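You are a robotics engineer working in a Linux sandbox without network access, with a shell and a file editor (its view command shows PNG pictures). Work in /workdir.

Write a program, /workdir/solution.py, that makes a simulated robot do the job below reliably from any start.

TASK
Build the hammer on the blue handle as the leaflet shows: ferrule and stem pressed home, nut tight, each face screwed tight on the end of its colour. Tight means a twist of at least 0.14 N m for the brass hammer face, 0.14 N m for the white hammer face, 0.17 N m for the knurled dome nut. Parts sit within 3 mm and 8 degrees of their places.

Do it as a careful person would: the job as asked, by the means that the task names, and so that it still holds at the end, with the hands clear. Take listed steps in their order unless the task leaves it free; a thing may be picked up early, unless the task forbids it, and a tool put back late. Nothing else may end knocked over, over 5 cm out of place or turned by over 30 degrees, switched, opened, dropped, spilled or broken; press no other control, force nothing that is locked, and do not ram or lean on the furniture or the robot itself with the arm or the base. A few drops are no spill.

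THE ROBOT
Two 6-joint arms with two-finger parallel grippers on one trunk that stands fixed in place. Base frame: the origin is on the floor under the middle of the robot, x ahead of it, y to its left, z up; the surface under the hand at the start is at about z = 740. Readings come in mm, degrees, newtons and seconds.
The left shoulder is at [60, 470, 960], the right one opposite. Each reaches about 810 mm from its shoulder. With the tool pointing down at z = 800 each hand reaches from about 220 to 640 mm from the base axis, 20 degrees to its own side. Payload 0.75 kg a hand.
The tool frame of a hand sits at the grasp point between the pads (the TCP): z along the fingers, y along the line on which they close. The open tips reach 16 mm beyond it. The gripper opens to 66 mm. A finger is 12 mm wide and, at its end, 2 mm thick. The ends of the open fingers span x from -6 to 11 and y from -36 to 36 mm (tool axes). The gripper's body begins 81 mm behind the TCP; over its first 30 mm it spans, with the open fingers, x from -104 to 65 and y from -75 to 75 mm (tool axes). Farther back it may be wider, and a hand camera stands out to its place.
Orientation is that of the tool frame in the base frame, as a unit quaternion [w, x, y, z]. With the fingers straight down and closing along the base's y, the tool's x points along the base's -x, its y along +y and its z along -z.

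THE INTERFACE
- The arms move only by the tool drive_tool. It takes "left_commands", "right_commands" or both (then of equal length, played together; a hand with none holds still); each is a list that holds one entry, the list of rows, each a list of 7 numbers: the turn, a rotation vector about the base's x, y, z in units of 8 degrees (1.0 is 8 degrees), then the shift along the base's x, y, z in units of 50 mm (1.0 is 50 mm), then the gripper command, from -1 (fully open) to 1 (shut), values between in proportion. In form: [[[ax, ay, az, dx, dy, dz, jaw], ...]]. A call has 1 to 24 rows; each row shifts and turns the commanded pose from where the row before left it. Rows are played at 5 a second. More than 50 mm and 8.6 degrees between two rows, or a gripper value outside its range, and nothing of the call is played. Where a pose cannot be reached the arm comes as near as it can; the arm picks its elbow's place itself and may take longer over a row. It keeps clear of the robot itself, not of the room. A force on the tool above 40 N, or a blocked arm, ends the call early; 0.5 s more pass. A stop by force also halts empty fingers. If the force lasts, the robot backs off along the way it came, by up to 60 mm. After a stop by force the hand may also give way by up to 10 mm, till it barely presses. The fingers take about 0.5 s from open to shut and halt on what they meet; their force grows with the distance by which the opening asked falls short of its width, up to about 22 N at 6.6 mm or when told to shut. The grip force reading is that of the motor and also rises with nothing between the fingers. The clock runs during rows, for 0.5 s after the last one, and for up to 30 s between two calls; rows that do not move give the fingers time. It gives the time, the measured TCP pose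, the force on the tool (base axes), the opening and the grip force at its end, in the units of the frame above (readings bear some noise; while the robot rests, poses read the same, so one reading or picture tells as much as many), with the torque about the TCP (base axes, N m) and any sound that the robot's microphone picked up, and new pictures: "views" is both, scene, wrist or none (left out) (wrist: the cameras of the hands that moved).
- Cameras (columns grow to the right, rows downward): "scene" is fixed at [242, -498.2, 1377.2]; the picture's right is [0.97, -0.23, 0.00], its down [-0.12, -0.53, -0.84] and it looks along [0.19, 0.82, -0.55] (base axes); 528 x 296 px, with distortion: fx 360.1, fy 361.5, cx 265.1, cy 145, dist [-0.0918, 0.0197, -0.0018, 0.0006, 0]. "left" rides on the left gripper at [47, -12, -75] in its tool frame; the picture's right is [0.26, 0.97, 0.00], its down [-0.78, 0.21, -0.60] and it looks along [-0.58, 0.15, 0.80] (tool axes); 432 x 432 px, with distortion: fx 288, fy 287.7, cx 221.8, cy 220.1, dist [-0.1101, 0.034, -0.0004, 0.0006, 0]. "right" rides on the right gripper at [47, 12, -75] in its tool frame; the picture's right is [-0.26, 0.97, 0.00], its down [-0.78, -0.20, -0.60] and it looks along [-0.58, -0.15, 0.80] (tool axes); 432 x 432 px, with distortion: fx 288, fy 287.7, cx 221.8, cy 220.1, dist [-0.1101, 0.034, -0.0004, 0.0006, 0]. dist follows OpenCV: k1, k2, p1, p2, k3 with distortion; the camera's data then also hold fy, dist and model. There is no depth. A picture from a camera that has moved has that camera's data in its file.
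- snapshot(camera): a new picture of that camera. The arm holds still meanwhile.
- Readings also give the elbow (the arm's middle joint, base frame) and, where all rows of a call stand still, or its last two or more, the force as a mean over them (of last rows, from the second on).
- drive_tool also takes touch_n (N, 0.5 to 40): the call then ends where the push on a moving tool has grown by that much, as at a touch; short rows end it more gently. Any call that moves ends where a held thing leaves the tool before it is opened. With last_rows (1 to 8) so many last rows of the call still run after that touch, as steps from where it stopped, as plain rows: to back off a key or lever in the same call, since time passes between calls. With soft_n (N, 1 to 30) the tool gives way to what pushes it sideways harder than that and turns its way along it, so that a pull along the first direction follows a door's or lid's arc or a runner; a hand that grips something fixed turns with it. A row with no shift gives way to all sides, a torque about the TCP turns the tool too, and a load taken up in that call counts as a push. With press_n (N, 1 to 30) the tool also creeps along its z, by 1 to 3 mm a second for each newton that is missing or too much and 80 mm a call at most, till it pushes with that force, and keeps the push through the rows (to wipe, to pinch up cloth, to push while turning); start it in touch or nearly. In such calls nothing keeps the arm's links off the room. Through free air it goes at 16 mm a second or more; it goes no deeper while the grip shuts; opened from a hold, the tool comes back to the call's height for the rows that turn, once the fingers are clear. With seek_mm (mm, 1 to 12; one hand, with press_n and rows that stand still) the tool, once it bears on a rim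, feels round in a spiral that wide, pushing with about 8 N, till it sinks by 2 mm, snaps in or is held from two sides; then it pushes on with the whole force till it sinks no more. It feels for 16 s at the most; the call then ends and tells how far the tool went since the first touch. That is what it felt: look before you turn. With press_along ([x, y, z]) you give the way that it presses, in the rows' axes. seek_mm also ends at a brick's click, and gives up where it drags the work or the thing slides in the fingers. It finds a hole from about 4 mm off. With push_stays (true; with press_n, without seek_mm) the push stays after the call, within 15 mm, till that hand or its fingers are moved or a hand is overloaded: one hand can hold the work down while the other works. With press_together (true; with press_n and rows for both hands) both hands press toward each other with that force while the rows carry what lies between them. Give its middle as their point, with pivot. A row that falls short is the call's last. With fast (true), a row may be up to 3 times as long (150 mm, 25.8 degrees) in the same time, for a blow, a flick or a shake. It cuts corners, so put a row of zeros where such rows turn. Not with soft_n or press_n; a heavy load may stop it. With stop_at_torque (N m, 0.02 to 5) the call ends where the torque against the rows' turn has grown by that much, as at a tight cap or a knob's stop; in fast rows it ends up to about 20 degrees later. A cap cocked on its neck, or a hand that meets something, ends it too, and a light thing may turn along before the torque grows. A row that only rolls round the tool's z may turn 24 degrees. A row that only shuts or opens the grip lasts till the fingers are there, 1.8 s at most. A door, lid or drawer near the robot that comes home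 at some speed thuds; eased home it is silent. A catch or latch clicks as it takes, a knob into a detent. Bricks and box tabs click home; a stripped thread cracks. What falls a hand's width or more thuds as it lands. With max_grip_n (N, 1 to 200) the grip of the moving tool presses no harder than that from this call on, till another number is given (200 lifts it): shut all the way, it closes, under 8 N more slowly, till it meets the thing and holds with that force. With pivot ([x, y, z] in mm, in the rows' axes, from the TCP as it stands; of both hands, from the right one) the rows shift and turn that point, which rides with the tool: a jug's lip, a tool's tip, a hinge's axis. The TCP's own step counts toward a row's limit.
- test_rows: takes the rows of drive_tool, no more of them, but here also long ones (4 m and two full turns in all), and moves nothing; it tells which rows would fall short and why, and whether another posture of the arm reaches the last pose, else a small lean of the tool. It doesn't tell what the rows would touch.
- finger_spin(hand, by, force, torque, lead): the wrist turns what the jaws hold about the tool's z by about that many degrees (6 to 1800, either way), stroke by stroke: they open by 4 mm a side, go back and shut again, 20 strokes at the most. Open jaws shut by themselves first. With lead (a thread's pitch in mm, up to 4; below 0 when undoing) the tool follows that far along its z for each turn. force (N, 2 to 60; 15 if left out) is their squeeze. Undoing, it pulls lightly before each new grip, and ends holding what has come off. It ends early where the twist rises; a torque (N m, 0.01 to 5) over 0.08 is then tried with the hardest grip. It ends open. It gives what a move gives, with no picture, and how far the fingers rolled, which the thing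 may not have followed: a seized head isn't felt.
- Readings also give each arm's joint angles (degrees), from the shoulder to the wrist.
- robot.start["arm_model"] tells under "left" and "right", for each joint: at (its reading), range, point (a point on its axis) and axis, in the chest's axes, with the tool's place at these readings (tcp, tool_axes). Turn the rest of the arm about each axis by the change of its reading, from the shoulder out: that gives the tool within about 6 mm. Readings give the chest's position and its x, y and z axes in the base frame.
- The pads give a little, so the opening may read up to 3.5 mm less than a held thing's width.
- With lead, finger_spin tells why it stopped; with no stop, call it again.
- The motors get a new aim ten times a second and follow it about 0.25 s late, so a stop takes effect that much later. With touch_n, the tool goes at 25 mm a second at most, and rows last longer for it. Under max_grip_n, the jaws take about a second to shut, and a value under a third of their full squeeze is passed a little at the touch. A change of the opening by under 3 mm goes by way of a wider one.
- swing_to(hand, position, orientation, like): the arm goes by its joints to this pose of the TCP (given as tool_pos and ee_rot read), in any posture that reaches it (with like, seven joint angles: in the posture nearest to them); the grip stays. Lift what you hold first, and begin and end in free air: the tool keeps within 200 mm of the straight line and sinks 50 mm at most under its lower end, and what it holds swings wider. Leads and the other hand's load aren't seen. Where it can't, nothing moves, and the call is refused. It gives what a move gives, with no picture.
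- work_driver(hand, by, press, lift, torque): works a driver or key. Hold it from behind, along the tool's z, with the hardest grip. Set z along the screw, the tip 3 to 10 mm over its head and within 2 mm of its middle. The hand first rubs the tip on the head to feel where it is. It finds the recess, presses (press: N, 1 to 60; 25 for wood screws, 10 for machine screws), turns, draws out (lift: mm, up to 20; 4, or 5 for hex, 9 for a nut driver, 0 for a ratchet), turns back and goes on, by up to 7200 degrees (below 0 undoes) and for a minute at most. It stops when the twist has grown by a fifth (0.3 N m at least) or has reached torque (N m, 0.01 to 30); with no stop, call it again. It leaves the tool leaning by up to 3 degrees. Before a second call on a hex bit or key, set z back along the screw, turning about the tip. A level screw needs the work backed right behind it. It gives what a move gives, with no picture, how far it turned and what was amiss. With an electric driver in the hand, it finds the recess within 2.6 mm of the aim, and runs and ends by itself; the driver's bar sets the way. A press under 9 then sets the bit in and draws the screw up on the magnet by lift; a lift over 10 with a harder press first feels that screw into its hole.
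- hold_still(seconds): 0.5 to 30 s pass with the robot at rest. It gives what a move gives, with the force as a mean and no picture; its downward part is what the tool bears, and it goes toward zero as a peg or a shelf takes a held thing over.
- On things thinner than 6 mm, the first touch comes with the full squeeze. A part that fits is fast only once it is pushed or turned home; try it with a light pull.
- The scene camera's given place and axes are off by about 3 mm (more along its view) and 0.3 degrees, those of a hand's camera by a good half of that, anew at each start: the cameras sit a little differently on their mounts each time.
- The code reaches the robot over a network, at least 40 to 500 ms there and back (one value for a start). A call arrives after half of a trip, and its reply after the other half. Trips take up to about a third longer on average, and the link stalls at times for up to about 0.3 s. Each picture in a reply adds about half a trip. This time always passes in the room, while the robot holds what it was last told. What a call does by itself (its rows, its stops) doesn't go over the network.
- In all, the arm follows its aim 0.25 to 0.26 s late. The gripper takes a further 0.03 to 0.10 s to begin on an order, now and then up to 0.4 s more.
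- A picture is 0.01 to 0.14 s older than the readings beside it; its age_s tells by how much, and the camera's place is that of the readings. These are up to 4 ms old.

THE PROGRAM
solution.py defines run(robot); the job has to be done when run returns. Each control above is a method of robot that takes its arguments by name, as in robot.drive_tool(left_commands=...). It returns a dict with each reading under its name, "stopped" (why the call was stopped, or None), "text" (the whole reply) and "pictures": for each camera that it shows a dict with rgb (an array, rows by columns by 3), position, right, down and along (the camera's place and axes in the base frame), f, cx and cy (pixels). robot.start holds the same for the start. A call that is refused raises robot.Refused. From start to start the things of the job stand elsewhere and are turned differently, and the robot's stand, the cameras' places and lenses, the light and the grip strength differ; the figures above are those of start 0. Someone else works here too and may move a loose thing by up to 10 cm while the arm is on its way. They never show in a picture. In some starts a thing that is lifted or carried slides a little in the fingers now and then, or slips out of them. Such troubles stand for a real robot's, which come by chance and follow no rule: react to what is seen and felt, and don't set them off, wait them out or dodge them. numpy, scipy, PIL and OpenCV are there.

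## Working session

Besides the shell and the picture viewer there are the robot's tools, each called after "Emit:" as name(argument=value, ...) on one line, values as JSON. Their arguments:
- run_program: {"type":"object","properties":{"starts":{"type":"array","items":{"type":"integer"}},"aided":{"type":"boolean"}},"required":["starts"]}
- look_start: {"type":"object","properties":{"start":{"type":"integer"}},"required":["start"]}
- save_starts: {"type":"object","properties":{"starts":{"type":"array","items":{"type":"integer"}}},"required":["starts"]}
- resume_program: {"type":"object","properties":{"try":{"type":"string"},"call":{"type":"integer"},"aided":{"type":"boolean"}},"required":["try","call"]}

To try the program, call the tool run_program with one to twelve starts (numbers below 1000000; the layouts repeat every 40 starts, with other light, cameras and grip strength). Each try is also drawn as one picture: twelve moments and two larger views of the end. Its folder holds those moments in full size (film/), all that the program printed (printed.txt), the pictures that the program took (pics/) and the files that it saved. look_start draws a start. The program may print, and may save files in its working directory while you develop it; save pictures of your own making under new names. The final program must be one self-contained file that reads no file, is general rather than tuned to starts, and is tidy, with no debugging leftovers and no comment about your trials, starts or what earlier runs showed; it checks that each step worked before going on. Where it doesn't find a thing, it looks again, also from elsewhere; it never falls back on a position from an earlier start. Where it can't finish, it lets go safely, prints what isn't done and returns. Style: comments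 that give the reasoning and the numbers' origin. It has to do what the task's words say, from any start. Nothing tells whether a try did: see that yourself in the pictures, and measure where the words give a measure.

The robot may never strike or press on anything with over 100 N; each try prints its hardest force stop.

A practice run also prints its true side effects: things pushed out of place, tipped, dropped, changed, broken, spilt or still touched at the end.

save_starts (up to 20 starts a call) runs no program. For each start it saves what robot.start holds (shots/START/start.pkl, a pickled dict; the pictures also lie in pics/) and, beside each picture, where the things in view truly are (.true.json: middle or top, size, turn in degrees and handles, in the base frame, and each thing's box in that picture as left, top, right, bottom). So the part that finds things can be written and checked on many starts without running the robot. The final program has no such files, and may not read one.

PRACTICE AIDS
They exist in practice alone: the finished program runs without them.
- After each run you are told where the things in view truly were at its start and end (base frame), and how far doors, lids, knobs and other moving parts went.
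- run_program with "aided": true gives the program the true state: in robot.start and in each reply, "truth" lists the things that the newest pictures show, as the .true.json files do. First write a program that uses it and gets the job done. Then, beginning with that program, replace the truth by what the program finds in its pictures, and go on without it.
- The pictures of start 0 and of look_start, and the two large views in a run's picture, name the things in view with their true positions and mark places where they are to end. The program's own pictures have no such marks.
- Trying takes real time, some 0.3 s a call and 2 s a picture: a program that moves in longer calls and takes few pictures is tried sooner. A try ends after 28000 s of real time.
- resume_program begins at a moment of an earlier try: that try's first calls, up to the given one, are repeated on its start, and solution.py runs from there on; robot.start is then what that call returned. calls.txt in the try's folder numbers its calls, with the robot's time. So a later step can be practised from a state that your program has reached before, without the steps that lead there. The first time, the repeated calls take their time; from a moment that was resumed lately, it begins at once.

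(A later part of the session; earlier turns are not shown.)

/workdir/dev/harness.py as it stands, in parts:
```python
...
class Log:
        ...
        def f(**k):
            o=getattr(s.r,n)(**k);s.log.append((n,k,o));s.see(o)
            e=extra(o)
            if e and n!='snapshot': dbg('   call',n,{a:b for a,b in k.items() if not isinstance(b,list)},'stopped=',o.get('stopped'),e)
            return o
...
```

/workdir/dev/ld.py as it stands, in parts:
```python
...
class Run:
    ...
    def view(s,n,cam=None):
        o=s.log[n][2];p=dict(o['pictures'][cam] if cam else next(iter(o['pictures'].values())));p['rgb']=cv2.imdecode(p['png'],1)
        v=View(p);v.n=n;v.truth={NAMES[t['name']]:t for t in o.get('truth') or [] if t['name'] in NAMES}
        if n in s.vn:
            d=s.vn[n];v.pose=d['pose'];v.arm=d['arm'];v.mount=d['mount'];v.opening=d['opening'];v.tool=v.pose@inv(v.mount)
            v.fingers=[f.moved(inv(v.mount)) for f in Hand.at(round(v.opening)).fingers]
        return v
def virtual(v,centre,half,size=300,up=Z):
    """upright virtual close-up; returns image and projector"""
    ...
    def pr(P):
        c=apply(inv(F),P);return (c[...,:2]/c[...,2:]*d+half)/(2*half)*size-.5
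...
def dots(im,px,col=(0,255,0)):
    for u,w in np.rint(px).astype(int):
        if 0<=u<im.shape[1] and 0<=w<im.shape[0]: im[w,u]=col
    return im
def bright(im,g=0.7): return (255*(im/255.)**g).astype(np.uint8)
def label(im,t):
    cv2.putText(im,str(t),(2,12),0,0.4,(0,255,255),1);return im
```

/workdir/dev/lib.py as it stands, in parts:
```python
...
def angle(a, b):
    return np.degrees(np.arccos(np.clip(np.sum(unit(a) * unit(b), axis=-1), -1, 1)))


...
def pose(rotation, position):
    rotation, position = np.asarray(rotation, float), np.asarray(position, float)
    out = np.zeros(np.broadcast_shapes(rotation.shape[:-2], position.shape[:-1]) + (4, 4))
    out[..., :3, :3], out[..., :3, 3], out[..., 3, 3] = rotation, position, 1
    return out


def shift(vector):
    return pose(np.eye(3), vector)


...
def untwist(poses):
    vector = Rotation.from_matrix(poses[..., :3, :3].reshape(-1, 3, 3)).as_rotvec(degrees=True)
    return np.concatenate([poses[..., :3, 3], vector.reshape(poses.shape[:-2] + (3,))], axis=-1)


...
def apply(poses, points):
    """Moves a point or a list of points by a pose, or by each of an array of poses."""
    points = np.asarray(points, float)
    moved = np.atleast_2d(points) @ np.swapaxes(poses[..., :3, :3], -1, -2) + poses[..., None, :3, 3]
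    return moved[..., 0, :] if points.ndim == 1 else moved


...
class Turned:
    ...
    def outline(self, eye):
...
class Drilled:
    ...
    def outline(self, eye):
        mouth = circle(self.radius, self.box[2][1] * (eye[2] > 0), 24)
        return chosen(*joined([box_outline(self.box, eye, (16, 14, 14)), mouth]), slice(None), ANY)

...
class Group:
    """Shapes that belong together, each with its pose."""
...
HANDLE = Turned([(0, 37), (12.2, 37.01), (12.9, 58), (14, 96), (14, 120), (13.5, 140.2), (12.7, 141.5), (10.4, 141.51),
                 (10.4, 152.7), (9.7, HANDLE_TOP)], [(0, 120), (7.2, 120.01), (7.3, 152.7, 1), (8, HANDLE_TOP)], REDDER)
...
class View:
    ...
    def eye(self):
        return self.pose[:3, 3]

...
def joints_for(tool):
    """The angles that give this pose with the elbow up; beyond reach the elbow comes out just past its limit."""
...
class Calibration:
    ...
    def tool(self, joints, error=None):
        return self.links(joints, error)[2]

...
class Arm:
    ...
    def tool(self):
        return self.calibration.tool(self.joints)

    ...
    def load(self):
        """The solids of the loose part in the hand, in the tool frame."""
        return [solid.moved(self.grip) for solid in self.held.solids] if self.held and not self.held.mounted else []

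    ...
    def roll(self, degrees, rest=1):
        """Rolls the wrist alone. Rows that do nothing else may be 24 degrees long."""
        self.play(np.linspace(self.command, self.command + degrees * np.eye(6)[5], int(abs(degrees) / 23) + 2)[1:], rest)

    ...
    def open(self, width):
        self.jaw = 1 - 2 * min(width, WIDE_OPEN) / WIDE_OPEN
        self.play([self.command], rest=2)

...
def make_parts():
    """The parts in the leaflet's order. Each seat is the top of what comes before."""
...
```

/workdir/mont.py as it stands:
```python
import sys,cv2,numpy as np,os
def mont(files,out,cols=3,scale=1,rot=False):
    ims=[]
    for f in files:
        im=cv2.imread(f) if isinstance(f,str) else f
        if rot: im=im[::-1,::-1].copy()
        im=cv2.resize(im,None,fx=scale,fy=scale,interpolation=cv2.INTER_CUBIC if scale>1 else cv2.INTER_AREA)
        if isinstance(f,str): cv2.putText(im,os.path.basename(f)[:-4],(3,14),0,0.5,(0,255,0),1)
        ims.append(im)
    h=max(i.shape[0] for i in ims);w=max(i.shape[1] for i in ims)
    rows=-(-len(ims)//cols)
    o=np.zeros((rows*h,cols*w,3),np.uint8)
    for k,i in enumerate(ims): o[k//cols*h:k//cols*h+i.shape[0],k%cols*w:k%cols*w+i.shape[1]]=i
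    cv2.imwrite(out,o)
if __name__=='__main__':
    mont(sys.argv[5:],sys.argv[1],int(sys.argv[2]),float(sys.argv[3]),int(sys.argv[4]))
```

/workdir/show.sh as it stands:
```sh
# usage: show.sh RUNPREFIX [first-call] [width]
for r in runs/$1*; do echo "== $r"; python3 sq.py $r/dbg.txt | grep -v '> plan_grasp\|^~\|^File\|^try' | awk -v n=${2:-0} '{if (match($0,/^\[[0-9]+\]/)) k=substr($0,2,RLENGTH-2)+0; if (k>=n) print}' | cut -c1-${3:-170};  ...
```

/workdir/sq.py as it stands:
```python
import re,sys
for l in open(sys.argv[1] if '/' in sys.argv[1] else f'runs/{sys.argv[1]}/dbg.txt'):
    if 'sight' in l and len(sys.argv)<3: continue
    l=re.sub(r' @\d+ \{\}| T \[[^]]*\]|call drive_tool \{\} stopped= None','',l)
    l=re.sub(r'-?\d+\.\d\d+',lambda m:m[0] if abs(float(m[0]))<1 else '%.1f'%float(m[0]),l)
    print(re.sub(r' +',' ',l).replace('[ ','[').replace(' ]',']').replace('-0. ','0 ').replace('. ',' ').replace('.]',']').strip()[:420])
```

```bash
cd /workdir; cat src/k_screwing.py src/l_job.py; cat dev/harness.py dev/x17.py; cat build.py
```

```text
# ------------------------------------------------------------------------------------ screwing
# The handle spins freely in its block, so one hand steadies the hammer while the other turns.

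FULL_ROLL = 160
# Fingers that slip round a part which is home walk off it within some 100 degrees.
SHORT_ROLL = 35


def spin_posture(arm, part):
    """The posture with the wrist's axis through the part, and its lean: as much as the arm's reach calls for."""
    place = arm.cell.hammer @ part.place
    point, axis, leans = apply(place, part.hold), place[:3, 2], np.arange(0, 25, 0.5)
    hinge = unit(np.cross(axis, arm.calibration.shoulder[:3, 3] - point))
    tools = shift(point) @ turn(hinge, leans) @ frame(0 * Z, -axis) @ shift(-part.depth * Z)
    postures = arm.calibration.joints(tools @ twist(arm.calibration.error[12:])) * (1, 1, 1, 1, 1, 0)
    # With the elbow straighter than this, the scatter of its aim grows to several millimetres of height.
    first = np.argmax((leeway(postures) > 0) & (postures[:, 2] > 36))
    return postures[first], leans[first]


def steady(arm, hold, part):
    """Takes hold of the hammer, clear of the room that the other hand sweeps as it turns the part."""
    cell, opening = arm.cell, hold.width + 24
    if arm.held is hold:
        return
    if not arm.other.held:
        cell.park(arm.other)
    work = arm.other.calibration.tool(spin_posture(arm.other, part)[0])
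    room = [Solid.cylinder(*size).moved(work) for size in ((55, (-70, -5)), (85, (-92, -68)), (118, (-170, -92)))]
    tools = cell.hammer @ hold.seat @ inv(hold.grips)
    costs = arm.awkwardness(np.array([tools @ shift(-back * Z) for back in (hold.approach, 30, 0)]),
                            cell.surroundings() + room, opening)
    if not np.isfinite(costs.min()):
        raise Trouble(f"the {arm.name} hand cannot get at the {hold.name}")
    arm.travel(tools[costs.argmin()] @ shift(-hold.approach * Z))
    arm.open(opening)
    sight_hammer(arm)
    # Fingers that shut on the flats a little askew bring the head back in line with the arms.
    hold.pose = cell.hammer @ turn(Z, -untwist(cell.hammer)[5].clip(-10, 10)) @ hold.seat
    take(arm, hold, hold.pose @ inv(hold.grips[costs.argmin()]))
    cell.hammer = hold.pose @ inv(hold.seat)


def first_turn(arm, seat):
    """Turns the part about its own axis as far as the arm can: by the wrist alone, unless the hand leans."""
    if pitch_of(arm.grip) < 9:
        arm.roll(FULL_ROLL - arm.command[5])
    else:
        postures = arm.calibration.joints(seat @ turn(Z, -np.arange(0, 200, 5)) @ inv(seat) @ arm.tool)
        arm.follow(postures[np.cumprod(leeway(postures) > -2) > 0], free=False)


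def start_thread(arm):
    """Sets the part on the plain tip of its thread and turns it, till a light pull no longer takes it off."""
    cell, part = arm.cell, arm.held
    for count in range(8):
        seat = bring(arm) @ shift([*cell.random.normal(0, min(0.4 * count, 1.2), 2), 0])
        foot, start = arm.grip[:3, 3], arm.joints[5]
        arm.advance(foot, seat, part.ledges[0] - 5)
        for _ in range(3):
            if arm.place(foot, seat)[0][2] > part.ledges[0] - 1:
                arm.peck(foot, seat, 8)
        arm.push(foot, seat, 2.5)
        first_turn(arm, seat)
        part.gap = part.thread - part.lead * (arm.joints[5] - start) / 360
        # The steadying hand yields too, so the pull is judged by the distance between the hands.
        before = apply(inv(arm.other.tool) @ arm.tool, foot)
        arm.advance(foot, seat, part.thread + 10)
        if norm(apply(inv(arm.other.tool) @ arm.tool, foot) - before) < 3:
            arm.push(foot, seat, 0)
            part.mounted = True
            return
        arm.glide(seat @ shift((part.ledges[0] + HOVER) * Z) @ inv(seat) @ arm.tool)
    raise Trouble(f"the {part.name} does not take on its thread")


def regrip(arm, part, roll, aside, idle=None):
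    """Lets go of the part, rolls the wrist back to that angle, and grips it again where it is seen.

    To the list idle it adds what the torque reads while the wrist rolls forward with nothing in the hand.
    """
    cell, tips, level = arm.cell, np.array([aside, 0, Hand.TIP]), max(part.gap + 3, 4.5)
    clear = 12 if part.shape is NUT else level  # round the nut, the fingertips pass over the head
    posture = np.r_[spin_posture(arm, part)[0][:5], roll]
    if arm.held is part:
        arm.open(part.width + 14)
        arm.settle(Hand.TIP * Z, cell.hammer @ part.seat @ shift(clear * Z), 3, 3)
        arm.roll(roll - arm.command[5])
    else:
        arm.travel(arm.calibration.tool(posture) @ shift(-part.approach * Z))
        arm.open(part.width + 14)
        sight_hammer(arm)
        arm.held, posture = part, np.r_[spin_posture(arm, part)[0][:5], roll]
    tool = arm.calibration.tool(posture)
    if angle(tool[:3, 2], arm.tool[:3, 2]) > 2.5 or norm(tool[:3, 3] - arm.tool[:3, 3]) > 20:
        arm.glide(tool @ shift((part.gap - clear) * Z), 5)
    for _ in range(0 if idle is None or len(idle) > 5 else 3):
        arm.roll(4, rest=0)
        idle.append(arm.resistance)
    sight_hammer(arm)
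    arm.settle(tips, cell.hammer @ part.seat @ shift(level * Z), 1.2, 1.5)
    arm.open(0)
    if abs(arm.opening - part.width) > 4:
        raise Trouble(f"the {arm.name} hand shut to {arm.opening:.0f} mm on the {part.name}")


def run_down(arm, nut):
    """Turns the nut till it clamps the head. The stem then creeps round in the handle, and the head shows it."""
    cell, closed = arm.cell, 0
    for _ in range(60):
        # A hand that leans rides up and down on the nut as it rolls, which also calls for short strokes.
        reach = SHORT_ROLL if nut.gap < 1.5 else 45 if spin_posture(arm, nut)[1] > 7 else FULL_ROLL
        before = cell.hammer
        regrip(arm, nut, -reach, 1.5)
        nut.gap = (nut.gap + sight_gap(cell, nut, arm.views[-1], np.arange(-2, 10, 0.7))[0]) / 2
        closed += nut.gap < 0.6
        if closed > 6 or closed > 1 and untwist(inv(before) @ cell.hammer)[5] < -3:
            return
        try:
            arm.roll(2 * reach)
        except Stopped:
            if nut.gap < 1.8:
                return
        nut.gap = max(nut.gap - nut.lead * reach / 180, 0)
    raise Trouble("the nut does not come down")


def square_up(arm, nut):
    """Spins the whole hammer by its nut till the head lies across the board, where both hands can get at it."""
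    for _ in range(6):
        yaw = untwist(arm.cell.hammer)[5].clip(-2 * SHORT_ROLL, 2 * SHORT_ROLL)
        if abs(yaw) < 10:
            break
        if arm.other.held:
            arm.other.release()
        regrip(arm, nut, -yaw / 2, 1.5)
        arm.roll(yaw)
        arm.cell.hammer = arm.cell.hammer @ turn(Z, -yaw)
        sight_hammer(arm)


def tighten(arm, part, grips):
    """Turns the part in small steps while it feels the torque. Tells whether the part has proved tight."""
    reach = SHORT_ROLL if part.shape is NUT else FULL_ROLL
    idle, peaks = [], []
    for _ in range(grips):
        step, slow_steps, peak = 4, 8 * (part.gap < 0.5 or any(np.array(peaks[-1:]) > 1)), 0.0
        regrip(arm, part, -reach, 2.0, idle)
        while arm.command[5] + step < reach + 5 and peak < 2 * part.torque and (slow_steps or peak < part.torque):
            try:
                arm.roll(step, rest=0)
            except Stopped:
                break
            part.gap = max(part.gap - part.lead * step / 360, 0)
            torque = arm.resistance - np.percentile(idle, 70)
            # Once the part is home the torque grows by 0.01 N m a degree, till the fingers slip near 0.3 N m.
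            slow_steps = 7 if torque >= part.torque > peak else max(slow_steps - 1, 0)
            step, peak = 4 if slow_steps else 18, max(peak, torque)
        peaks.append(peak / part.torque)
        # The thread's own friction is in the reading too, so the measure has to be passed well and repeatedly.
        if any(len(peaks) >= times and min(peaks[-times:]) >= factor for times, factor in ((2, 1.9), (3, 1.5), (5, 1.15))):
            return True
    return False


def screw_on(cell, part):
    """Screws the part on till it is felt to be tight and seen to be home."""
    is_nut, arm = part.shape is NUT, turner(cell, part)
    if part.mounted:
        is_home(cell, part)
    else:
        fetch(cell, part)
        cell.park(arm.other)
        arm.travel(seat_for(arm, part, arm.grip) @ shift((part.ledges[0] + HOVER) * Z) @ inv(arm.grip))
        steady(arm.other, cell.handle if is_nut else cell.flats, part)
        start_thread(arm)
    if is_nut:
        steady(arm.other, cell.handle, part)
        run_down(arm, part)
        square_up(arm, part)
        arm.release()
    steady(arm.other, cell.flats, part)
    tight = tighten(arm, part, 7 if is_nut else 14)
    if is_nut and not is_fast(cell):
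        press_home(arm, Hand.TIP * Z, cell.hammer)
    arm.release()
    cell.park(arm.other)
    if not is_home(cell, part) or not tight:
        raise Trouble(f"the {part.name} is {part.gap:.1f} mm from its seat and {'feels' if tight else 'does not feel'} tight")
# ------------------------------------------------------------------------------------- the job

def recover(cell):
    """Gets both hands clear of the hammer after trouble. A hand that still has a loose part keeps it."""
    for arm in sorted(cell.arms, key=lambda arm: arm.held not in cell.parts):  # the steadying hand lets go last
        part = arm.held
        if part and part.mounted:
            arm.release()
        elif part:
            seat = cell.hammer @ part.seat
            foot = arm.place(arm.grip[:3, 3], seat)[0]
            way_out = part.ledges[0] + HOVER - foot[2] if norm(foot[:2]) < 12 and foot[2] > -10 else 0
            if arm.has_lost_hold:
                cell.forget(part)
                part.mounted = way_out > 0  # it may have dropped into place, so the hammer is looked at first
                arm.release()
            elif way_out > 0:
                arm.glide(shift(way_out * seat[:3, 2]) @ arm.tool)


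def persist(step, cell, *arguments, tries=5):
    """Does a step, and takes it up again from how things then stand if it runs into trouble. Tells whether it worked."""
    for _ in range(tries):
        try:
            recover(cell)
            step(cell, *arguments)
            return True
        except Trouble as trouble:
            print(f"Trouble: {trouble}")
    return False


def clear_away(cell, arm):
    """Leaves the hand empty and out of the way."""
    if arm.held:
        put_down(arm)
    cell.park(arm)


def run(robot):
    cell = Cell(robot)
    undone = list(cell.parts)
    if persist(survey, cell):
        for part in cell.parts[1:]:
            persist(lay_ready, cell, part, tries=3)
        for part in cell.parts:
            if persist(screw_on if part.torque else slide_on, cell, part):
                undone.remove(part)
            elif not (part.torque and part.mounted):  # the screwed parts do not rest on one another
                break
    for arm in cell.arms:
        persist(clear_away, cell, arm, tries=3)
    print(f"Not done: {', '.join(part.name for part in undone)}." if undone else "The hammer is built.")
import pickle, time, traceback, zlib
np.set_printoptions(precision=2,suppress=True,linewidth=220)
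NAMES={'hammer ferrule':'ferrule','steel hammer stem':'stem','copper neck sleeve':'sleeve','black hammer head':'head','knurled dome nut':'nut','brass hammer face':'brass face','white hammer face':'white face','drilled hammer handle':'handle','steel holding block':'block'}
def extra(o):
    return ' | '.join(l for l in o['text'].split('\n') if l and not l.startswith(('left_','right_','chest','time_s','left joints','right joints','stops so far')))
class Log:
    def __init__(s,robot):
        s.r=robot;s.start=robot.start;s.Refused=robot.Refused;s.log=[('start',{},robot.start)];s.truth={};s.notes=[];s.see(robot.start);s.f=open('dbg.txt','w');s.t0=time.time()
    def see(s,o):
        for t in o.get('truth') or []:
            if t['name'] in NAMES: s.truth[NAMES[t['name']]]=dict(t,n=len(s.log)-1)
            if t['name']=='hammer parts board': s.H=np.array(t['centre'])+(10,0,-7)
    def __getattr__(s,n):
        def f(**k):
            o=getattr(s.r,n)(**k);s.log.append((n,k,o));s.see(o)
            e=extra(o)
            if e and n!='snapshot': dbg('   call',n,{a:b for a,b in k.items() if not isinstance(b,list)},'stopped=',o.get('stopped'),e)
            return o
        return f
    def save(s):
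        for n,k,o in s.log:
            for p in (o.get('pictures') or {}).values():
                if 'rgb' in p: p['png']=cv2.imencode('.png',np.asarray(p.pop('rgb')))[1]
        pickle.dump((s.log,s.notes),open('log.pkl','wb'))
def dbg(*a):
    print(f'[{len(LOG.log)-1}]',*a,file=LOG.f,flush=True)
def note(kind,**k): LOG.notes.append(dict(k,kind=kind,n=len(LOG.log)-1))
_snap=Arm.snapshot
def snap(self):
    v=_snap(self);v.n=len(LOG.log)-1;note('view',arm=self.name,pose=v.pose,mount=self.mount,opening=self.opening,of=v.n);return v
Arm.snapshot=snap
_sight=Arm.sight_bench
def sight(self,view):
    before=self.calibration.tool(view.joints);n0=len(self.calibration.sightings)
    fit=_sight(self,view)
    dbg('   sight',self.name,view.n,'n',fit.count,'sup %.2f'%fit.support,'used',len(self.calibration.sightings)-n0,'chg',untwist(inv(before)@self.calibration.tool(view.joints)))
    for v in self.views: note('view',arm=self.name,pose=v.pose,mount=self.mount,of=v.n)
    return fit
Arm.sight_bench=sight
def truth(name):
    t=LOG.truth[name];H=np.array(LOG.H)
    return t['centre']-H
def tr(name):
    if name not in LOG.truth: return ''
    t=LOG.truth[name];return f"TRUTH {name} {truth(name)} tilt {t['tilt']} yaw {t['yaw']}"+('' if t['n']==len(LOG.log)-1 else ' OLD')
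_sl=Arm.sight_load
def sl(a):
    note('load',name=a.held.name,grip=a.grip.copy());f=_sl(a);dbg('inhand',a.name,'at',apply(a.grip,a.held.hold),'pitch %.1f'%pitch_of(a.grip),'w',a.opening,f.count,round(f.support,2),'centre',apply(f.pose,Z*a.held.shape.length/2),'tilt %.1f'%angle(f.pose[:3,2],Z),tr(a.held.name));note('fit',name=a.held.name,pose=f.pose,views=[a.views[-1].n]);return f
Arm.sight_load=sl
_sh=sight_hammer
def sight_hammer(a,*r):
    v=_sh(a,*r);f=v.fit;dbg('hammer',a.name[0],f.count,round(f.support,2),untwist(f.pose)[3:],apply(f.pose,203.7*Z),tr('head')[:32]);note('hammer',pose=f.pose,of=v.n,members=[(p.name,p.gap) for p in a.cell.parts if p.mounted]);return v
def tgap(p): return norm(truth(p.name)-truth('head'))-(33 if 'face' in p.name else 22) if p.name in LOG.truth and 'head' in LOG.truth else -1
_rg=regrip
def regrip(a,p,*r):
    _rg(a,p,*r);dbg('regrip',p.name,'gap %.1f true %.1f'%(p.gap,tgap(p)),'tips',a.place(np.array([r[1],0,16.1]),a.cell.hammer@p.seat)[0],'lean %.1f'%angle(-a.tool[:3,2],(a.cell.hammer@p.seat)[:3,2]),'w',a.opening,a.other.opening,'J6',r[0])
def wrap(name,show=lambda r:''):
    f=globals()[name]
    def g(*a,**k):
        dbg('>',name,*[x.name for x in a if hasattr(x,'name')],'t %.0f'%next(o['time_s'] for _,_,o in LOG.log[::-1] if 'time_s' in o));r=f(*a,**k)
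        if show(r): dbg('<',name,show(r))
        return r
    globals()[name]=g
for n_ in ('take','steady','start_thread','first_turn','run_down','square_up','tighten','put_down','hand_over','bring','pass_ledge','press_home'): wrap(n_)
wrap('plan_grasp',lambda g:f'{g.cost:.1f} {g.arm.name} pitch {pitch_of(g.grip):.0f} open {g.opening:.0f}' if g.arm else 'none')
def checkpoint(cell):
    d=dict(cell={k:v for k,v in cell.__dict__.items() if isinstance(v,np.ndarray)},parts=[(p.pose,p.mounted,{k:getattr(p,k) for k in ('gap','done','seen') if hasattr(p,k)}) for p in cell.parts],sounds=cell.sounds,lids=[s.corners for s in cell.lids],truth=LOG.truth,H=getattr(LOG,'H',None),arms=[{**{k:v for k,v in a.__dict__.items() if k not in('cell','calibration','views','held')},'cal':a.calibration.__dict__,'held':'flats' if a.held is cell.flats else a.held.name if a.held else None} for a in cell.arms])
    n=len(LOG.log)-1;pickle.dump(d,open(f'ck{n}.pkl','wb'));dbg('checkpoint',n)
def restore(robot):
    global cell
    import base64;d=pickle.loads(base64.b64decode(CK));cell=object.__new__(Cell);cell.__dict__.update(d['cell'],robot=robot,reply=robot.start,parts=make_parts(),arms=[],sounds=d.get("sounds",["snap"]*2),lids=[Solid(c) for c in d.get("lids",[])],views=[],random=np.random.default_rng(0))
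    if 'handle' in d['cell']: cell.hammer=cell.handle
    cell.handle,cell.flats=make_holds()
    LOG.truth={**{k:dict(t,n=-1) for k,t in d['truth'].items()},**LOG.truth};LOG.H=d['H']
    for p,P in zip(cell.parts,d['parts']): p.pose,p.mounted=P[:2];p.__dict__.update(*P[2:])
    for s in d['arms']:
        a=object.__new__(Arm);a.__dict__.update(s);a.cell=cell;a.calibration=object.__new__(Calibration);a.calibration.__dict__.update(s['cal']);a.views=deque(maxlen=12);a.held={**{p.name:p for p in cell.parts},'handle':cell.handle,'flats':cell.flats}.get(s['held']);cell.arms.append(a)
    return cell
_run=globals().get('run')
def run(robot):
    global LOG
    LOG=Log(robot)
    try: globals().get('main',_run)(LOG)
    except Exception: dbg(traceback.format_exc());print(traceback.format_exc().splitlines()[-1])
    finally:
        print('calls',len(LOG.log),'real %.0f cpu %.0f'%(time.time()-LOG.t0,time.process_time()));LOG.save()
def err(p,at):
    if p.name not in LOG.truth: return ''
    tilt=angle(at[:3,2],Z);tilt=180-tilt if p.name=='white face' else tilt
    return 'e %.1f t %d/%d'%(norm(apply(at,p.middle)-truth(p.name)),tilt,LOG.truth[p.name]['tilt'])
_rec=recognise
def recognise(cell,p,spot,views,h=()):
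    r=_rec(cell,p,spot,views,h)
    if r[0]>0.6 or h: dbg('match','NEAR' if h else '',p.name,'%.2f'%r[0],apply(r[1],p.middle).round(),len(views),err(p,r[1]))
    if h: note('near',name=p.name,spot=spot,views=[v.n for v in views],pose=r[1])
    return r
_sn=search_near
def search_near(shape,start,views,*a):
    f=_sn(shape,start,views,*a);n=[p.name for p in CELL.parts if p.shape is shape][0]
    if f.count>50 and (f.support<.5 or norm(start[:3,3]-views[0].eye)<190): dbg('seen',n,f.count,'%.2f'%f.support,f.move[:3].round(1))
    return f
_sg=sight_gap
def sight_gap(cell,p,v,g):
    r=_sg(cell,p,v,g);dbg('gap',p.name,'%.1f sup %.2f'%r,'ang %.0f'%angle(v.eye-(cell.hammer@p.seat)[:3,3],(cell.hammer@p.seat)[:3,2]),tr(p.name)[6:50]);return r
_survey=survey
def survey(cell):
    global CELL
    CELL=cell;_survey(cell);note('survey',views=[v.n for v in cell.views],leaflet=cell.leaflet);dbg('lids',len(cell.lids),'missing',[p.name for p in cell.missing])
_persist=persist
def persist(step,cell,*a,**k):
    def s(*x):
        try: step(*x)
        except Trouble as t: dbg('TROUBLE',t,'@',' '.join(f.name for f in traceback.extract_tb(t.__traceback__) if len(f.name)>2));checkpoint(cell);raise
    r=_persist(s,cell,*a,**k)
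    if step.__name__ in('slide_on','screw_on','survey'): dbg('DONE' if r else 'FAILED',*[p.name for p in a]);checkpoint(cell)
    return r
_roll=Arm.roll
def roll(a,d,rest=1):
    _roll(a,d,rest)
    if rest==0 and a.jaw==1: LOG.f.write('%d '%(100*a.resistance))
Arm.roll=roll
for n_ in ('look_closely','locate','retake','move_aside'): wrap(n_)
if 'CK' in globals():
    def main(robot):
        global CELL
        CELL=cell=restore(robot)
        for a in cell.arms: a.snapshot()
        if not cell.parts[0].mounted:
            for part in cell.parts[1:]: persist(lay_ready, cell, part, tries=3)
        for p in cell.parts[globals().get('FIRST',0):globals().get('LAST',7)]:
            if not persist(screw_on if p.torque else slide_on,cell,p): break
        for arm in cell.arms: persist(clear_away, cell, arm, tries=3)
import sys,glob
parts=[open(f).read().strip('\n') for f in sorted(glob.glob('/workdir/src/*.py'))]
lib='\n\n\n'.join(parts)+'\n'
open('/workdir/dev/lib.py','w').write(lib)
if len(sys.argv)>1 and sys.argv[1]=='lib': sys.exit()
import base64
extra=''.join('\n\n'+(open(f).read() if f.endswith('.py') else 'CK=%r'%base64.b64encode(open(f,'rb').read())) for f in (['/workdir/dev/harness.py']+sys.argv[1:] if len(sys.argv)>1 else []))
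compile(lib+extra,'solution.py','exec')
open('/workdir/solution.py','w').write(lib+extra)
import dis,builtins,types
ns={};exec(compile(lib+extra,'solution.py','exec'),ns)
def walk(c):
    for i in dis.get_instructions(c):
        if i.opname=='LOAD_GLOBAL' and i.argval not in ns and not hasattr(builtins,i.argval) and i.argval not in('LOG','CK','CELL','cell'): print('UNDEFINED',i.argval,c.co_name)
    for k in c.co_consts:
        if isinstance(k,types.CodeType): walk(k)
walk(compile(lib+extra,'solution.py','exec'))
```

```bash
cd /workdir; cat dev/ld.py; bash show.sh 047_start0 0 170 | grep -v ' sight ' | head -120
```

```text
import sys; sys.path.insert(0,'/workdir/dev')
from lib import *
import pickle,glob
from mont import mont
np.set_printoptions(precision=2,suppress=True,linewidth=220)
NAMES={'hammer ferrule':'ferrule','steel hammer stem':'stem','copper neck sleeve':'sleeve','black hammer head':'head','knurled dome nut':'nut','brass hammer face':'brass face','white hammer face':'white face','drilled hammer handle':'handle','steel holding block':'block'}
class Run:
    def __init__(s,name):
        s.name=name;s.log,s.notes=pickle.load(open(f'/workdir/runs/{name}/log.pkl','rb'))
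        s.vn={}
        for n in s.notes:
            if n['kind']=='view': s.vn[n['of']]={**s.vn.get(n['of'],{}),**n}
    def view(s,n,cam=None):
        o=s.log[n][2];p=dict(o['pictures'][cam] if cam else next(iter(o['pictures'].values())));p['rgb']=cv2.imdecode(p['png'],1)
        v=View(p);v.n=n;v.truth={NAMES[t['name']]:t for t in o.get('truth') or [] if t['name'] in NAMES}
        if n in s.vn:
            d=s.vn[n];v.pose=d['pose'];v.arm=d['arm'];v.mount=d['mount'];v.opening=d['opening'];v.tool=v.pose@inv(v.mount)
            v.fingers=[f.moved(inv(v.mount)) for f in Hand.at(round(v.opening)).fingers]
        return v
def virtual(v,centre,half,size=300,up=Z):
    """upright virtual close-up; returns image and projector"""
    F=frame(v.eye,centre-v.eye,np.cross(centre-v.eye,up)+1e-6);d=norm(centre-v.eye)
    g=(np.arange(size)+.5)/size*2*half-half;xx,yy=np.meshgrid(g,g)
    px=v.project(apply(F,np.stack([xx,yy,0*xx+d],-1).reshape(-1,3))).reshape(size,size,2).astype(np.float32)
    im=cv2.remap(v.rgb,px[...,0],px[...,1],cv2.INTER_CUBIC)[...,::-1].copy()
    def pr(P):
        c=apply(inv(F),P);return (c[...,:2]/c[...,2:]*d+half)/(2*half)*size-.5
    return im,pr
def dots(im,px,col=(0,255,0)):
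    for u,w in np.rint(px).astype(int):
        if 0<=u<im.shape[1] and 0<=w<im.shape[0]: im[w,u]=col
    return im
def bright(im,g=0.7): return (255*(im/255.)**g).astype(np.uint8)
def label(im,t):
    cv2.putText(im,str(t),(2,12),0,0.4,(0,255,255),1);return im
== runs/047_start0
[39] match nut 0.63 [-29 -167 16] 6 e 264.9 t 148/0
[39] match white face 0.94 [-30 -168 10] 6 e 1.4 t 0/0
[39] match ferrule 0.81 [-117 101 6] 6 e 0.5 t 2/0
[39] match nut 0.63 [-116 102 11] 6 e 87.6 t 86/0
[39] match brass face 0.66 [-117 102 -1] 6 e 71.2 t 1/0
[39] match brass face 0.90 [-115 173 9] 6 e 0.7 t 0/0
[39] match nut 0.87 [-28 98 9] 6 e 0.5 t 2/0
[39] match stem 0.83 [-85 262 39] 5 e 1.0 t 0/0
[39] match sleeve 0.87 [92 141 18] 5 e 0.9 t 0/0
[39] match head 0.90 [42 -136 22] 6 e 0.9 t 0/90
[39] lids 2 missing []
[39] DONE
[39] checkpoint 39
[39] < plan_grasp 0.6 left pitch 0 open 28
[39] < plan_grasp 3.6 left pitch 0 open 28
[39] < plan_grasp 1.1 left pitch 10 open 41
[39] < plan_grasp 4.1 left pitch 10 open 41
[39] < plan_grasp 6.1 right pitch 50 open 46
[39] < plan_grasp 4.8 left pitch 20 open 46
[39] > move_aside head t 100
[39] > locate head t 100
[39] < plan_grasp 4.8 left pitch 20 open 46
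[42] seen head 253 0.84 [-0.6 0.1 0.7]
[42] seen white face 65 0.83 [-0.6 0.2 0.3]
[42] > take left head t 137
[50] inhand left at [2.8 0.03 9.2] pitch 20.3 w 27.9 240 0.77 centre [36.7 -132.0 54.8] tilt 1.9 TRUTH head [37 -131 53] tilt 91 yaw 130.0
[50] > put_down left t 149
[52] inhand left at [2.9 0.05 9.3] pitch 20.2 w 27.9 240 0.75 centre [-102.8 -118.1 59.0] tilt 0.2 TRUTH head [-102 -117 58] tilt 89 yaw -116.0
[56] < plan_grasp 0.9 left pitch 0 open 42
[56] < plan_grasp 3.9 left pitch 0 open 42
[56] < plan_grasp 4.1 left pitch 0 open 46
[56] < plan_grasp 4.1 left pitch 0 open 46
[56] < plan_grasp 5.1 right pitch 165 open 46
[56] < plan_grasp 5.1 right pitch 165 open 46
[56] < plan_grasp 0.4 left pitch 0 open 46
[56] < plan_grasp 0.4 left pitch 0 open 46
[56] > locate ferrule t 161
[56] < plan_grasp 0.4 left pitch 0 open 46
[59] seen ferrule 132 0.80 [0.1 -0.3 -0.1]
[59] seen brass face 76 0.78 [0.1 -0.3 0.6]
[59] > take left ferrule t 168
[67] inhand left at [2.4 0.17 13.5] pitch 3.4 w 26.5 107 0.95 centre [-119.4 101.6 52.6] tilt 0.1 TRUTH ferrule [-120 102 53] tilt 0 yaw 151.0
[67] > bring left t 180
[69] inhand left at [2.5 0.18 13.6] pitch 3.8 w 25.9 107 0.93 centre [2.6 1.4 178.5] tilt 0.9 TRUTH ferrule [3 1 178] tilt 1 yaw 137.0
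[79] > pass_ledge left t 197
[81] heard: snap
[81] > press_home left t 201
[87] hammer l 235 0.44 [0.94 -1.8 -0.05] [-6.6 -3 203.6] TRUTH head [-103 -120 13] t
[87] gap ferrule 1.2 sup 0.56 ang 81 ferrule [0 1 147] tilt 0 yaw 135.0
[87] DONE ferrule
[87] checkpoint 87
[87] > locate stem t 212
[87] < plan_grasp 0.6 left pitch 0 open 28
[90] > take left stem t 218
[96] inhand left at [4.0 0.25 11.3] pitch 0.6 w 8.6 143 0.75 centre [-85.3 262.2 84.7] tilt 0.9 TRUTH stem [-85 261 84] tilt 1 yaw 1.0
[96] > bring left t 229
[98] inhand left at [4.5 0.13 11.2] pitch 1.0 w 8.6 144 0.79 centre [-12.0 -7.2 221.9] tilt 1.4 TRUTH stem [-11 -7 221] tilt 1 yaw 15.0
[102] > pass_ledge left t 240
[133] TROUBLE the stem does not go on @ slide_on lower pass_ledge
[133] checkpoint 133
[134] > bring left t 324
[136] inhand left at [4.1 0.18 12.1] pitch 1.5 w 8.8 143 0.72 centre [-5.3 -2.5 227.1] tilt 1.7 TRUTH stem [-5 -3 228] tilt 1 yaw 17.0
[140] > pass_ledge left t 331
[171] TROUBLE the stem does not go on @ slide_on lower pass_ledge
[171] checkpoint 171
[172] > bring left t 415
[174] inhand left at [4.0 0.28 12.2] pitch 1.9 w 8.6 144 0.69 centre [-7.2 -1.4 225.5] tilt 1.5 TRUTH stem [-7 -2 227] tilt 1 yaw 2.0
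[175] > pass_ledge left t 420
[193] > press_home left t 467
[202] hammer l 328 0.54 [0.38 -0.79 0.08] [-2.9 -1.2 203.6] TRUTH head [-103 -120 13] t
[202] gap stem -3.1 sup 0.51 ang 66 stem [-5 -132 11] tilt 98 yaw -104.0
[202] TROUBLE the stem is 0.0 mm from its seat, with no snap @ slide_on
[202] checkpoint 202
[204] hammer l 316 0.52 [0.13 -0.88 0.12] [-2.1 -0.02 203.7] TRUTH head [-103 -120 13] t
[204] gap stem 0.1 sup 0.45 ang 71 stem [-5 -132 11] tilt 98 yaw -104.0
[204] > retake stem t 488
[208] hammer l 370 0.51 [0.41 -1 0.25] [-1.3 -0.29 203.7] TRUTH head [-103 -120 13] t
[208] > take left stem t 497
[217] TROUBLE the left hand shut to 0 mm on the stem @ slide_on retake take
[217] checkpoint 217
[220] hammer l 322 0.56 [1.6 -0.64 0.31] [-1.3 -4.8 203.6] TRUTH head [-103 -120 13] t
[220] gap stem 0.9 sup 0.33 ang 69 stem [-5 -132 11] tilt 98 yaw -104.0
[222] hammer l 268 0.53 [0.18 -0.75 0.32] [-2.1 -0.28 203.7] TRUTH head [-103 -120 13] t
[222] gap stem 0.2 sup 0.43 ang 71 stem [-5 -132 11] tilt 98 yaw -104.0
[224] hammer l 288 0.58 [-0.36 -1.2 0.39] [-3.4 1.1 203.6] TRUTH head [-103 -120 13] t
[224] gap stem 0.1 sup 0.41 ang 68 stem [-5 -132 11] tilt 98 yaw -104.0
[224] TROUBLE the stem is not seen on the hammer @ slide_on is_home
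[224] checkpoint 224
[224] FAILED stem
[224] checkpoint 224
```

```bash
cd /workdir; python3 build.py lib; cat > dev/hv.py <<'E'
from ld import *
P={p.name:p for p in make_parts()}
def overlay(r,n,half=70,zc=170,size=420):
    v=r.view(n);im,pr=virtual(v,np.array([0,0,zc]),half,size)
    for k in r.notes:
        if k['kind']=='hammer' and k['of']==n:
            mem=[(HANDLE,np.eye(4))]+[(P[a].shape,P[a].seat@shift(g*Z)) for a,g in k['members']]
            p=Group(mem).outline(apply(inv(k['pose']),v.eye))[0];dots(im,pr(apply(k['pose'],p)))
    return label(im,f'{r.name} {n}')
if __name__=='__main__':
    r=Run(sys.argv[1]);mont([overlay(r,int(n)) for n in sys.argv[2:]],'/workdir/v/h.png',3,1,0)
E
rm -f v/*; cd dev; python3 hv.py 047_start0 87 98 202 204 208 220
```

```text
(no output)
```

View /workdir/v/h.png

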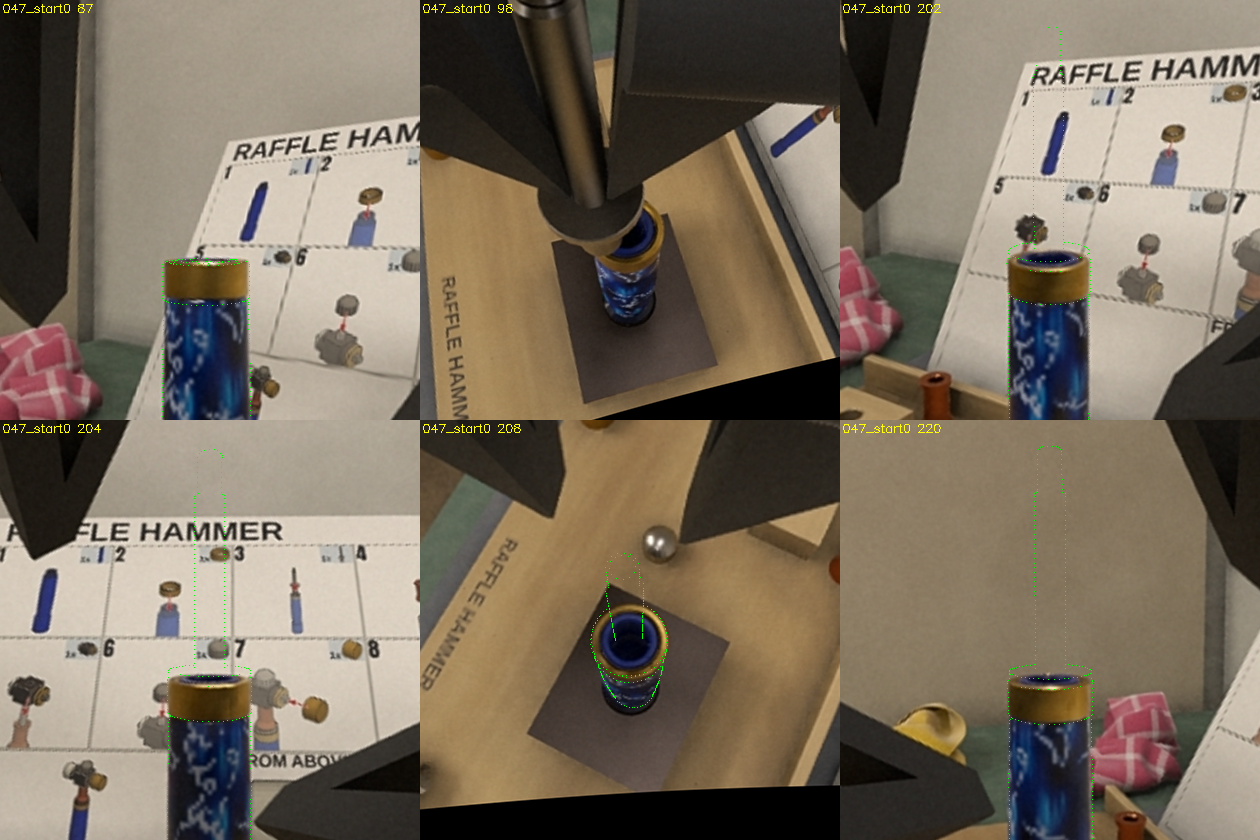

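```bash
cd /workdir; for s in 1 10 25 24 36; do echo == $s; bash show.sh 047_start$s 0 150 | grep -E '^\[[0-9]+\] (gap|DONE|FAILED|TROUBLE|heard)' | awk '!($2=="gap" && $3=="nut" && $8<45)' ; done | awk '/^== /{n=0} {n++; if(n<42) print}'
```

```text
== 1
[41] DONE
[61] heard: snap
[67] gap ferrule 0.1 sup 0.42 ang 86 ferrule [0 1 147] tilt 0 yaw -80.0
[69] gap ferrule 0.6 sup 0.72 ang 83 ferrule [0 1 147] tilt 0 yaw -80.0
[69] DONE ferrule
[85] heard: snap
[91] gap stem 0.5 sup 0.77 ang 72 stem [0 1 175] tilt 0 yaw 119.0
[91] DONE stem
[140] gap sleeve 1.2 sup 0.89 ang 77 sleeve [1 0 174] tilt 0 yaw 74.0
[140] DONE sleeve
[170] gap head 0.1 sup 0.85 ang 79 head [1 1 204] tilt 90 yaw 137.0
[170] DONE head
[661] gap nut 1.4 sup 0.87 ang 85 nut [-1 0 226] tilt 0 yaw 130.0
[661] DONE nut
[835] gap brass face 1.0 sup 0.72 ang 82 brass face [-1 -34 204] tilt 90 yaw 0.0
[835] DONE brass face
[982] gap white face 0.6 sup 0.85 ang 83 white face [-2 33 204] tilt 90 yaw 180.
[982] DONE white face
[62] DONE
[84] heard: snap
[90] gap ferrule 0.3 sup 0.79 ang 86 ferrule [0 0 147] tilt 0 yaw -134.0
[90] DONE ferrule
[112] heard: snap
[118] gap stem 0.4 sup 0.76 ang 73 stem [0 0 175] tilt 0 yaw 0.0
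[118] DONE stem
[145] gap sleeve 1.2 sup 0.92 ang 81 sleeve [0 0 174] tilt 0 yaw -134.0
[145] DONE sleeve
[192] gap head 0.9 sup 0.79 ang 82 head [0 0 204] tilt 90 yaw 116.0
[192] DONE head
[397] gap nut 1.3 sup 0.85 ang 84 nut [-1 0 226] tilt 0 yaw 104.0
[397] DONE nut
[663] gap brass face 0.6 sup 0.56 ang 79 brass face [-1 -34 204] tilt 90 yaw 179.
[663] DONE brass face
[804] gap white face -0.4 sup 0.84 ang 89 white face [0 33 204] tilt 90 yaw -1.0
[804] DONE white face
[40] DONE
[57] heard: snap
[63] gap ferrule -1.6 sup 0.74 ang 84 ferrule [0 0 147] tilt 0 yaw 103.0
[63] DONE ferrule
[63] TROUBLE neither hand can get at the stem @ slide_on fetch pick
== 10
[62] DONE
[84] heard: snap
[90] gap ferrule 0.3 sup 0.79 ang 86 ferrule [0 0 147] tilt 0 yaw -134.0
[90] DONE ferrule
[112] heard: snap
[118] gap stem 0.4 sup 0.76 ang 73 stem [0 0 175] tilt 0 yaw 0.0
[118] DONE stem
[145] gap sleeve 1.2 sup 0.92 ang 81 sleeve [0 0 174] tilt 0 yaw -134.0
[145] DONE sleeve
[192] gap head 0.9 sup 0.79 ang 82 head [0 0 204] tilt 90 yaw 116.0
[192] DONE head
[397] gap nut 1.3 sup 0.85 ang 84 nut [-1 0 226] tilt 0 yaw 104.0
[397] DONE nut
[663] gap brass face 0.6 sup 0.56 ang 79 brass face [-1 -34 204] tilt 90 yaw 179.
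[663] DONE brass face
[804] gap white face -0.4 sup 0.84 ang 89 white face [0 33 204] tilt 90 yaw -1.0
[804] DONE white face
== 25
[43] DONE
[70] gap ferrule 1.0 sup 0.64 ang 82 ferrule [-1 0 147] tilt 180 yaw -90.0
[70] TROUBLE the ferrule is 1.0 mm from its seat, with no snap @ slide_on
[72] gap ferrule 0.7 sup 0.70 ang 83 ferrule [-1 0 147] tilt 180 yaw -90.0
[91] gap ferrule 1.2 sup 0.66 ang 82 ferrule [-1 1 147] tilt 180 yaw -89.0
[91] TROUBLE the ferrule is 1.2 mm from its seat, with no snap @ slide_on
[93] gap ferrule 0.5 sup 0.74 ang 86 ferrule [-1 1 147] tilt 180 yaw -89.0
[115] gap ferrule 1.8 sup 0.60 ang 73 ferrule [-1 1 147] tilt 180 yaw -89.0
[117] gap ferrule 0.6 sup 0.60 ang 85 ferrule [-1 1 147] tilt 180 yaw -89.0
[117] TROUBLE the ferrule is 1.2 mm from its seat, with no snap @ slide_on
[119] gap ferrule 0.8 sup 0.57 ang 82 ferrule [-1 1 147] tilt 180 yaw -89.0
[145] gap ferrule 1.9 sup 0.53 ang 97 ferrule [0 0 147] tilt 180 yaw -89.0
[147] gap ferrule 0.3 sup 0.37 ang 94 ferrule [0 0 147] tilt 180 yaw -89.0
[149] gap ferrule 0.6 sup 0.34 ang 75 ferrule [0 0 147] tilt 180 yaw -89.0
[149] TROUBLE the ferrule is 1.9 mm from its seat, with no snap @ slide_on
[151] gap ferrule -0.1 sup 0.31 ang 87 ferrule [0 0 147] tilt 180 yaw -89.0
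[154] gap ferrule 0.2 sup 0.83 ang 65 ferrule [0 0 147] tilt 180 yaw -89.0
[176] gap ferrule 1.3 sup 0.62 ang 74 ferrule [0 0 147] tilt 180 yaw -90.0
[176] TROUBLE the ferrule is 1.3 mm from its seat, with no snap @ slide_on
[176] FAILED ferrule
== 24
[47] DONE
[84] heard: snap
[90] gap ferrule 0.9 sup 0.67 ang 78 ferrule [0 0 147] tilt 0 yaw -16.0
[90] DONE ferrule
[104] heard: snap
[110] gap stem 0.8 sup 0.76 ang 67 stem [0 1 175] tilt 0 yaw -174.0
[110] DONE stem
[183] gap sleeve 1.1 sup 0.90 ang 79 sleeve [0 0 174] tilt 0 yaw 72.0
[183] DONE sleeve
[212] gap head 1.4 sup 0.75 ang 75 head [-1 1 204] tilt 90 yaw 101.0
[212] DONE head
[226] TROUBLE stopped in row 8 (left hand): the held thing left the tool; the commanded pose is now the measured one @ screw_on fetch pick glide follo
[259] TROUBLE the left arm finds no free way @ screw_on travel route
[259] TROUBLE the left arm finds no free way @ screw_on travel route
[259] TROUBLE the left arm finds no free way @ screw_on travel route
[259] TROUBLE the left arm finds no free way @ screw_on travel route
[259] FAILED nut
== 36
[65] DONE
[86] heard: snap
[92] gap ferrule 1.1 sup 0.61 ang 81 ferrule [0 0 147] tilt 0 yaw 68.0
[92] DONE ferrule
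[136] TROUBLE the stem does not go on @ slide_on lower pass_ledge
[171] TROUBLE the stem does not go on @ slide_on lower pass_ledge
[206] TROUBLE the stem does not go on @ slide_on lower pass_ledge
[245] TROUBLE the stem does not go on @ slide_on lower pass_ledge
[282] TROUBLE the stem does not go on @ slide_on lower pass_ledge
[282] FAILED stem
```

```bash
cd /workdir/dev; cat > /tmp/a1.py <<'E'
import sys; sys.path.insert(0,'/workdir/dev')
from ld import *
r=Run('047_start0');d=pickle.load(open('/workdir/runs/047_start0/ck171.pkl','rb'))
a=d['arms'][0];c=object.__new__(Calibration);c.__dict__.update(a['cal'])
print(untwist(d['cell']['hammer']),apply(d['cell']['hammer'],153*Z))
for n in list(range(172,202)):
    k,kw,o=r.log[n]
    if 'left_tool_pos' not in o: continue
    T=pose(Rotation.from_quat(np.roll(o['left_ee_rot'],-1)).as_matrix(),o['left_tool_pos']);t=c.tool(joints_for(inv(a['shoulder'])@T))
    print(n,k[:5],(t@a['grip'])[:3,3].round(1),'tilt %.1f'%angle((t@a['grip'])[:3,2],Z),o['left_ft_force'],o['left_gripper_width'],o.get('heard'))
E
python3 /tmp/a1.py
```

```text
[-0.26  0.34 -0.02  0.94 -1.79 -0.05] [ -5.02  -2.17 152.88]
172 drive [ -7.1  -0.2 178.3] tilt 2.7 [-1.3, 1.0, -5.7] 8.8 None
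173 drive [ -5.7  -0.6 173.6] tilt 1.9 [13.0, -11.5, 1.3] 8.6 None
175 drive [ -4.4  -1.8 158. ] tilt 2.5 [0.9, -0.1, 1.6] 8.6 None
176 drive [ -5.6  -1.9 151.7] tilt 2.4 [-4.9, 4.7, 4.5] 8.6 None
177 drive [ -5.6  -2.5 151.9] tilt 2.6 [-9.7, 8.7, 1.9] 8.8 None
178 drive [ -5.   -3.5 151.8] tilt 2.5 [-4.7, 5.6, 3.5] 8.8 None
179 drive [ -6.   -1.6 151.7] tilt 2.9 [-9.1, 8.6, 3.5] 8.8 None
180 drive [ -5.5  -3.  151.7] tilt 2.8 [-3.6, 3.5, 4.3] 8.8 None
181 drive [ -4.4  -2.9 151.6] tilt 3.0 [-9.6, 8.2, 2.6] 8.8 None
182 drive [ -3.2  -2.7 151.6] tilt 3.2 [-2.2, 0.2, 6.4] 8.8 None
183 drive [ -5.8  -1.3 151.5] tilt 3.1 [-10.0, 7.2, 2.3] 8.8 None
184 drive [ -5.5  -0.7 151.5] tilt 3.2 [-8.5, 6.6, 2.6] 8.8 None
185 drive [ -5.    1.  151.6] tilt 3.5 [-4.2, 2.7, 4.8] 8.6 None
186 drive [ -3.6  -3.4 151.6] tilt 3.3 [-8.4, 6.5, 3.2] 8.8 None
187 drive [ -4.2  -2.9 151.6] tilt 3.1 [-10.1, 7.7, 2.1] 8.8 None
188 drive [ -4.9  -3.1 151.3] tilt 3.0 [-6.9, 5.2, 3.5] 8.8 None
189 drive [ -4.4  -3.7 151.3] tilt 3.0 [-4.3, 2.4, 4.7] 8.8 None
190 drive [ -5.1  -2.1 151.6] tilt 3.1 [-9.2, 6.8, 2.1] 8.8 None
191 drive [ -5.   -3.1 150.9] tilt 3.0 [-7.7, 5.9, 3.1] 8.8 None
192 drive [ -1.5  -9.3 149.5] tilt 3.8 [0.6, -3.3, 20.6] 8.8 None
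193 drive [ -0.2 -10.6 149.5] tilt 4.2 [-4.5, 1.5, 31.0] 8.8 None
194 drive [ -1.4 -10.5 149.7] tilt 3.7 [-2.4, 1.7, 9.0] 8.6 None
195 drive [ -2.9  -9.5 149.6] tilt 3.2 [-7.5, 5.6, 9.7] 8.6 None
196 drive [ -4.4  -8.2 149.2] tilt 2.6 [-4.9, 3.0, 14.8] 8.6 None
197 drive [ -2.8  -9.7 152.3] tilt 2.8 [4.8, -2.1, 1.3] 8.6 None
198 drive [ -2.6  -9.5 152.2] tilt 2.9 [2.3, -0.4, 0.6] 23.8 None
199 drive [ -9.8 -12.8 245.8] tilt 2.7 [-14.3, 11.4, -7.1] 23.8 None
200 drive [-53.1 -13.8 141.9] tilt 46.6 [0.6, -1.1, 2.9] 23.8 None
201 drive [-52.8 -12.7 140.6] tilt 46.9 [-3.7, 6.2, 1.2] 66.1 None
```

```bash
cd /workdir/dev; cat > /tmp/a2.py <<'E'
import sys; sys.path.insert(0,'/workdir/dev')
from ld import *
ims=[]
for name in ('047_start25','047_start0','047_start10'):
    r=Run(name)
    fits=[k for k in r.notes if k['kind']=='fit' and k['name']=='ferrule'][:2]
    for k in fits:
        v=r.view(k['views'][0]);im,pr=virtual(v,apply(k['pose'],6*Z),19,320);ims.append(label(bright(im),f"{name} {v.n}"))
    for k in [k for k in r.notes if k['kind']=='hammer'][:2]:
        v=r.view(k['of']);im,pr=virtual(v,147*Z,19,320);ims.append(label(bright(im),f"{name} {v.n}"))
mont(ims,'/workdir/v/f.png',4,1,0)
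E
python3 /tmp/a2.py
```

```text
(no output)
```

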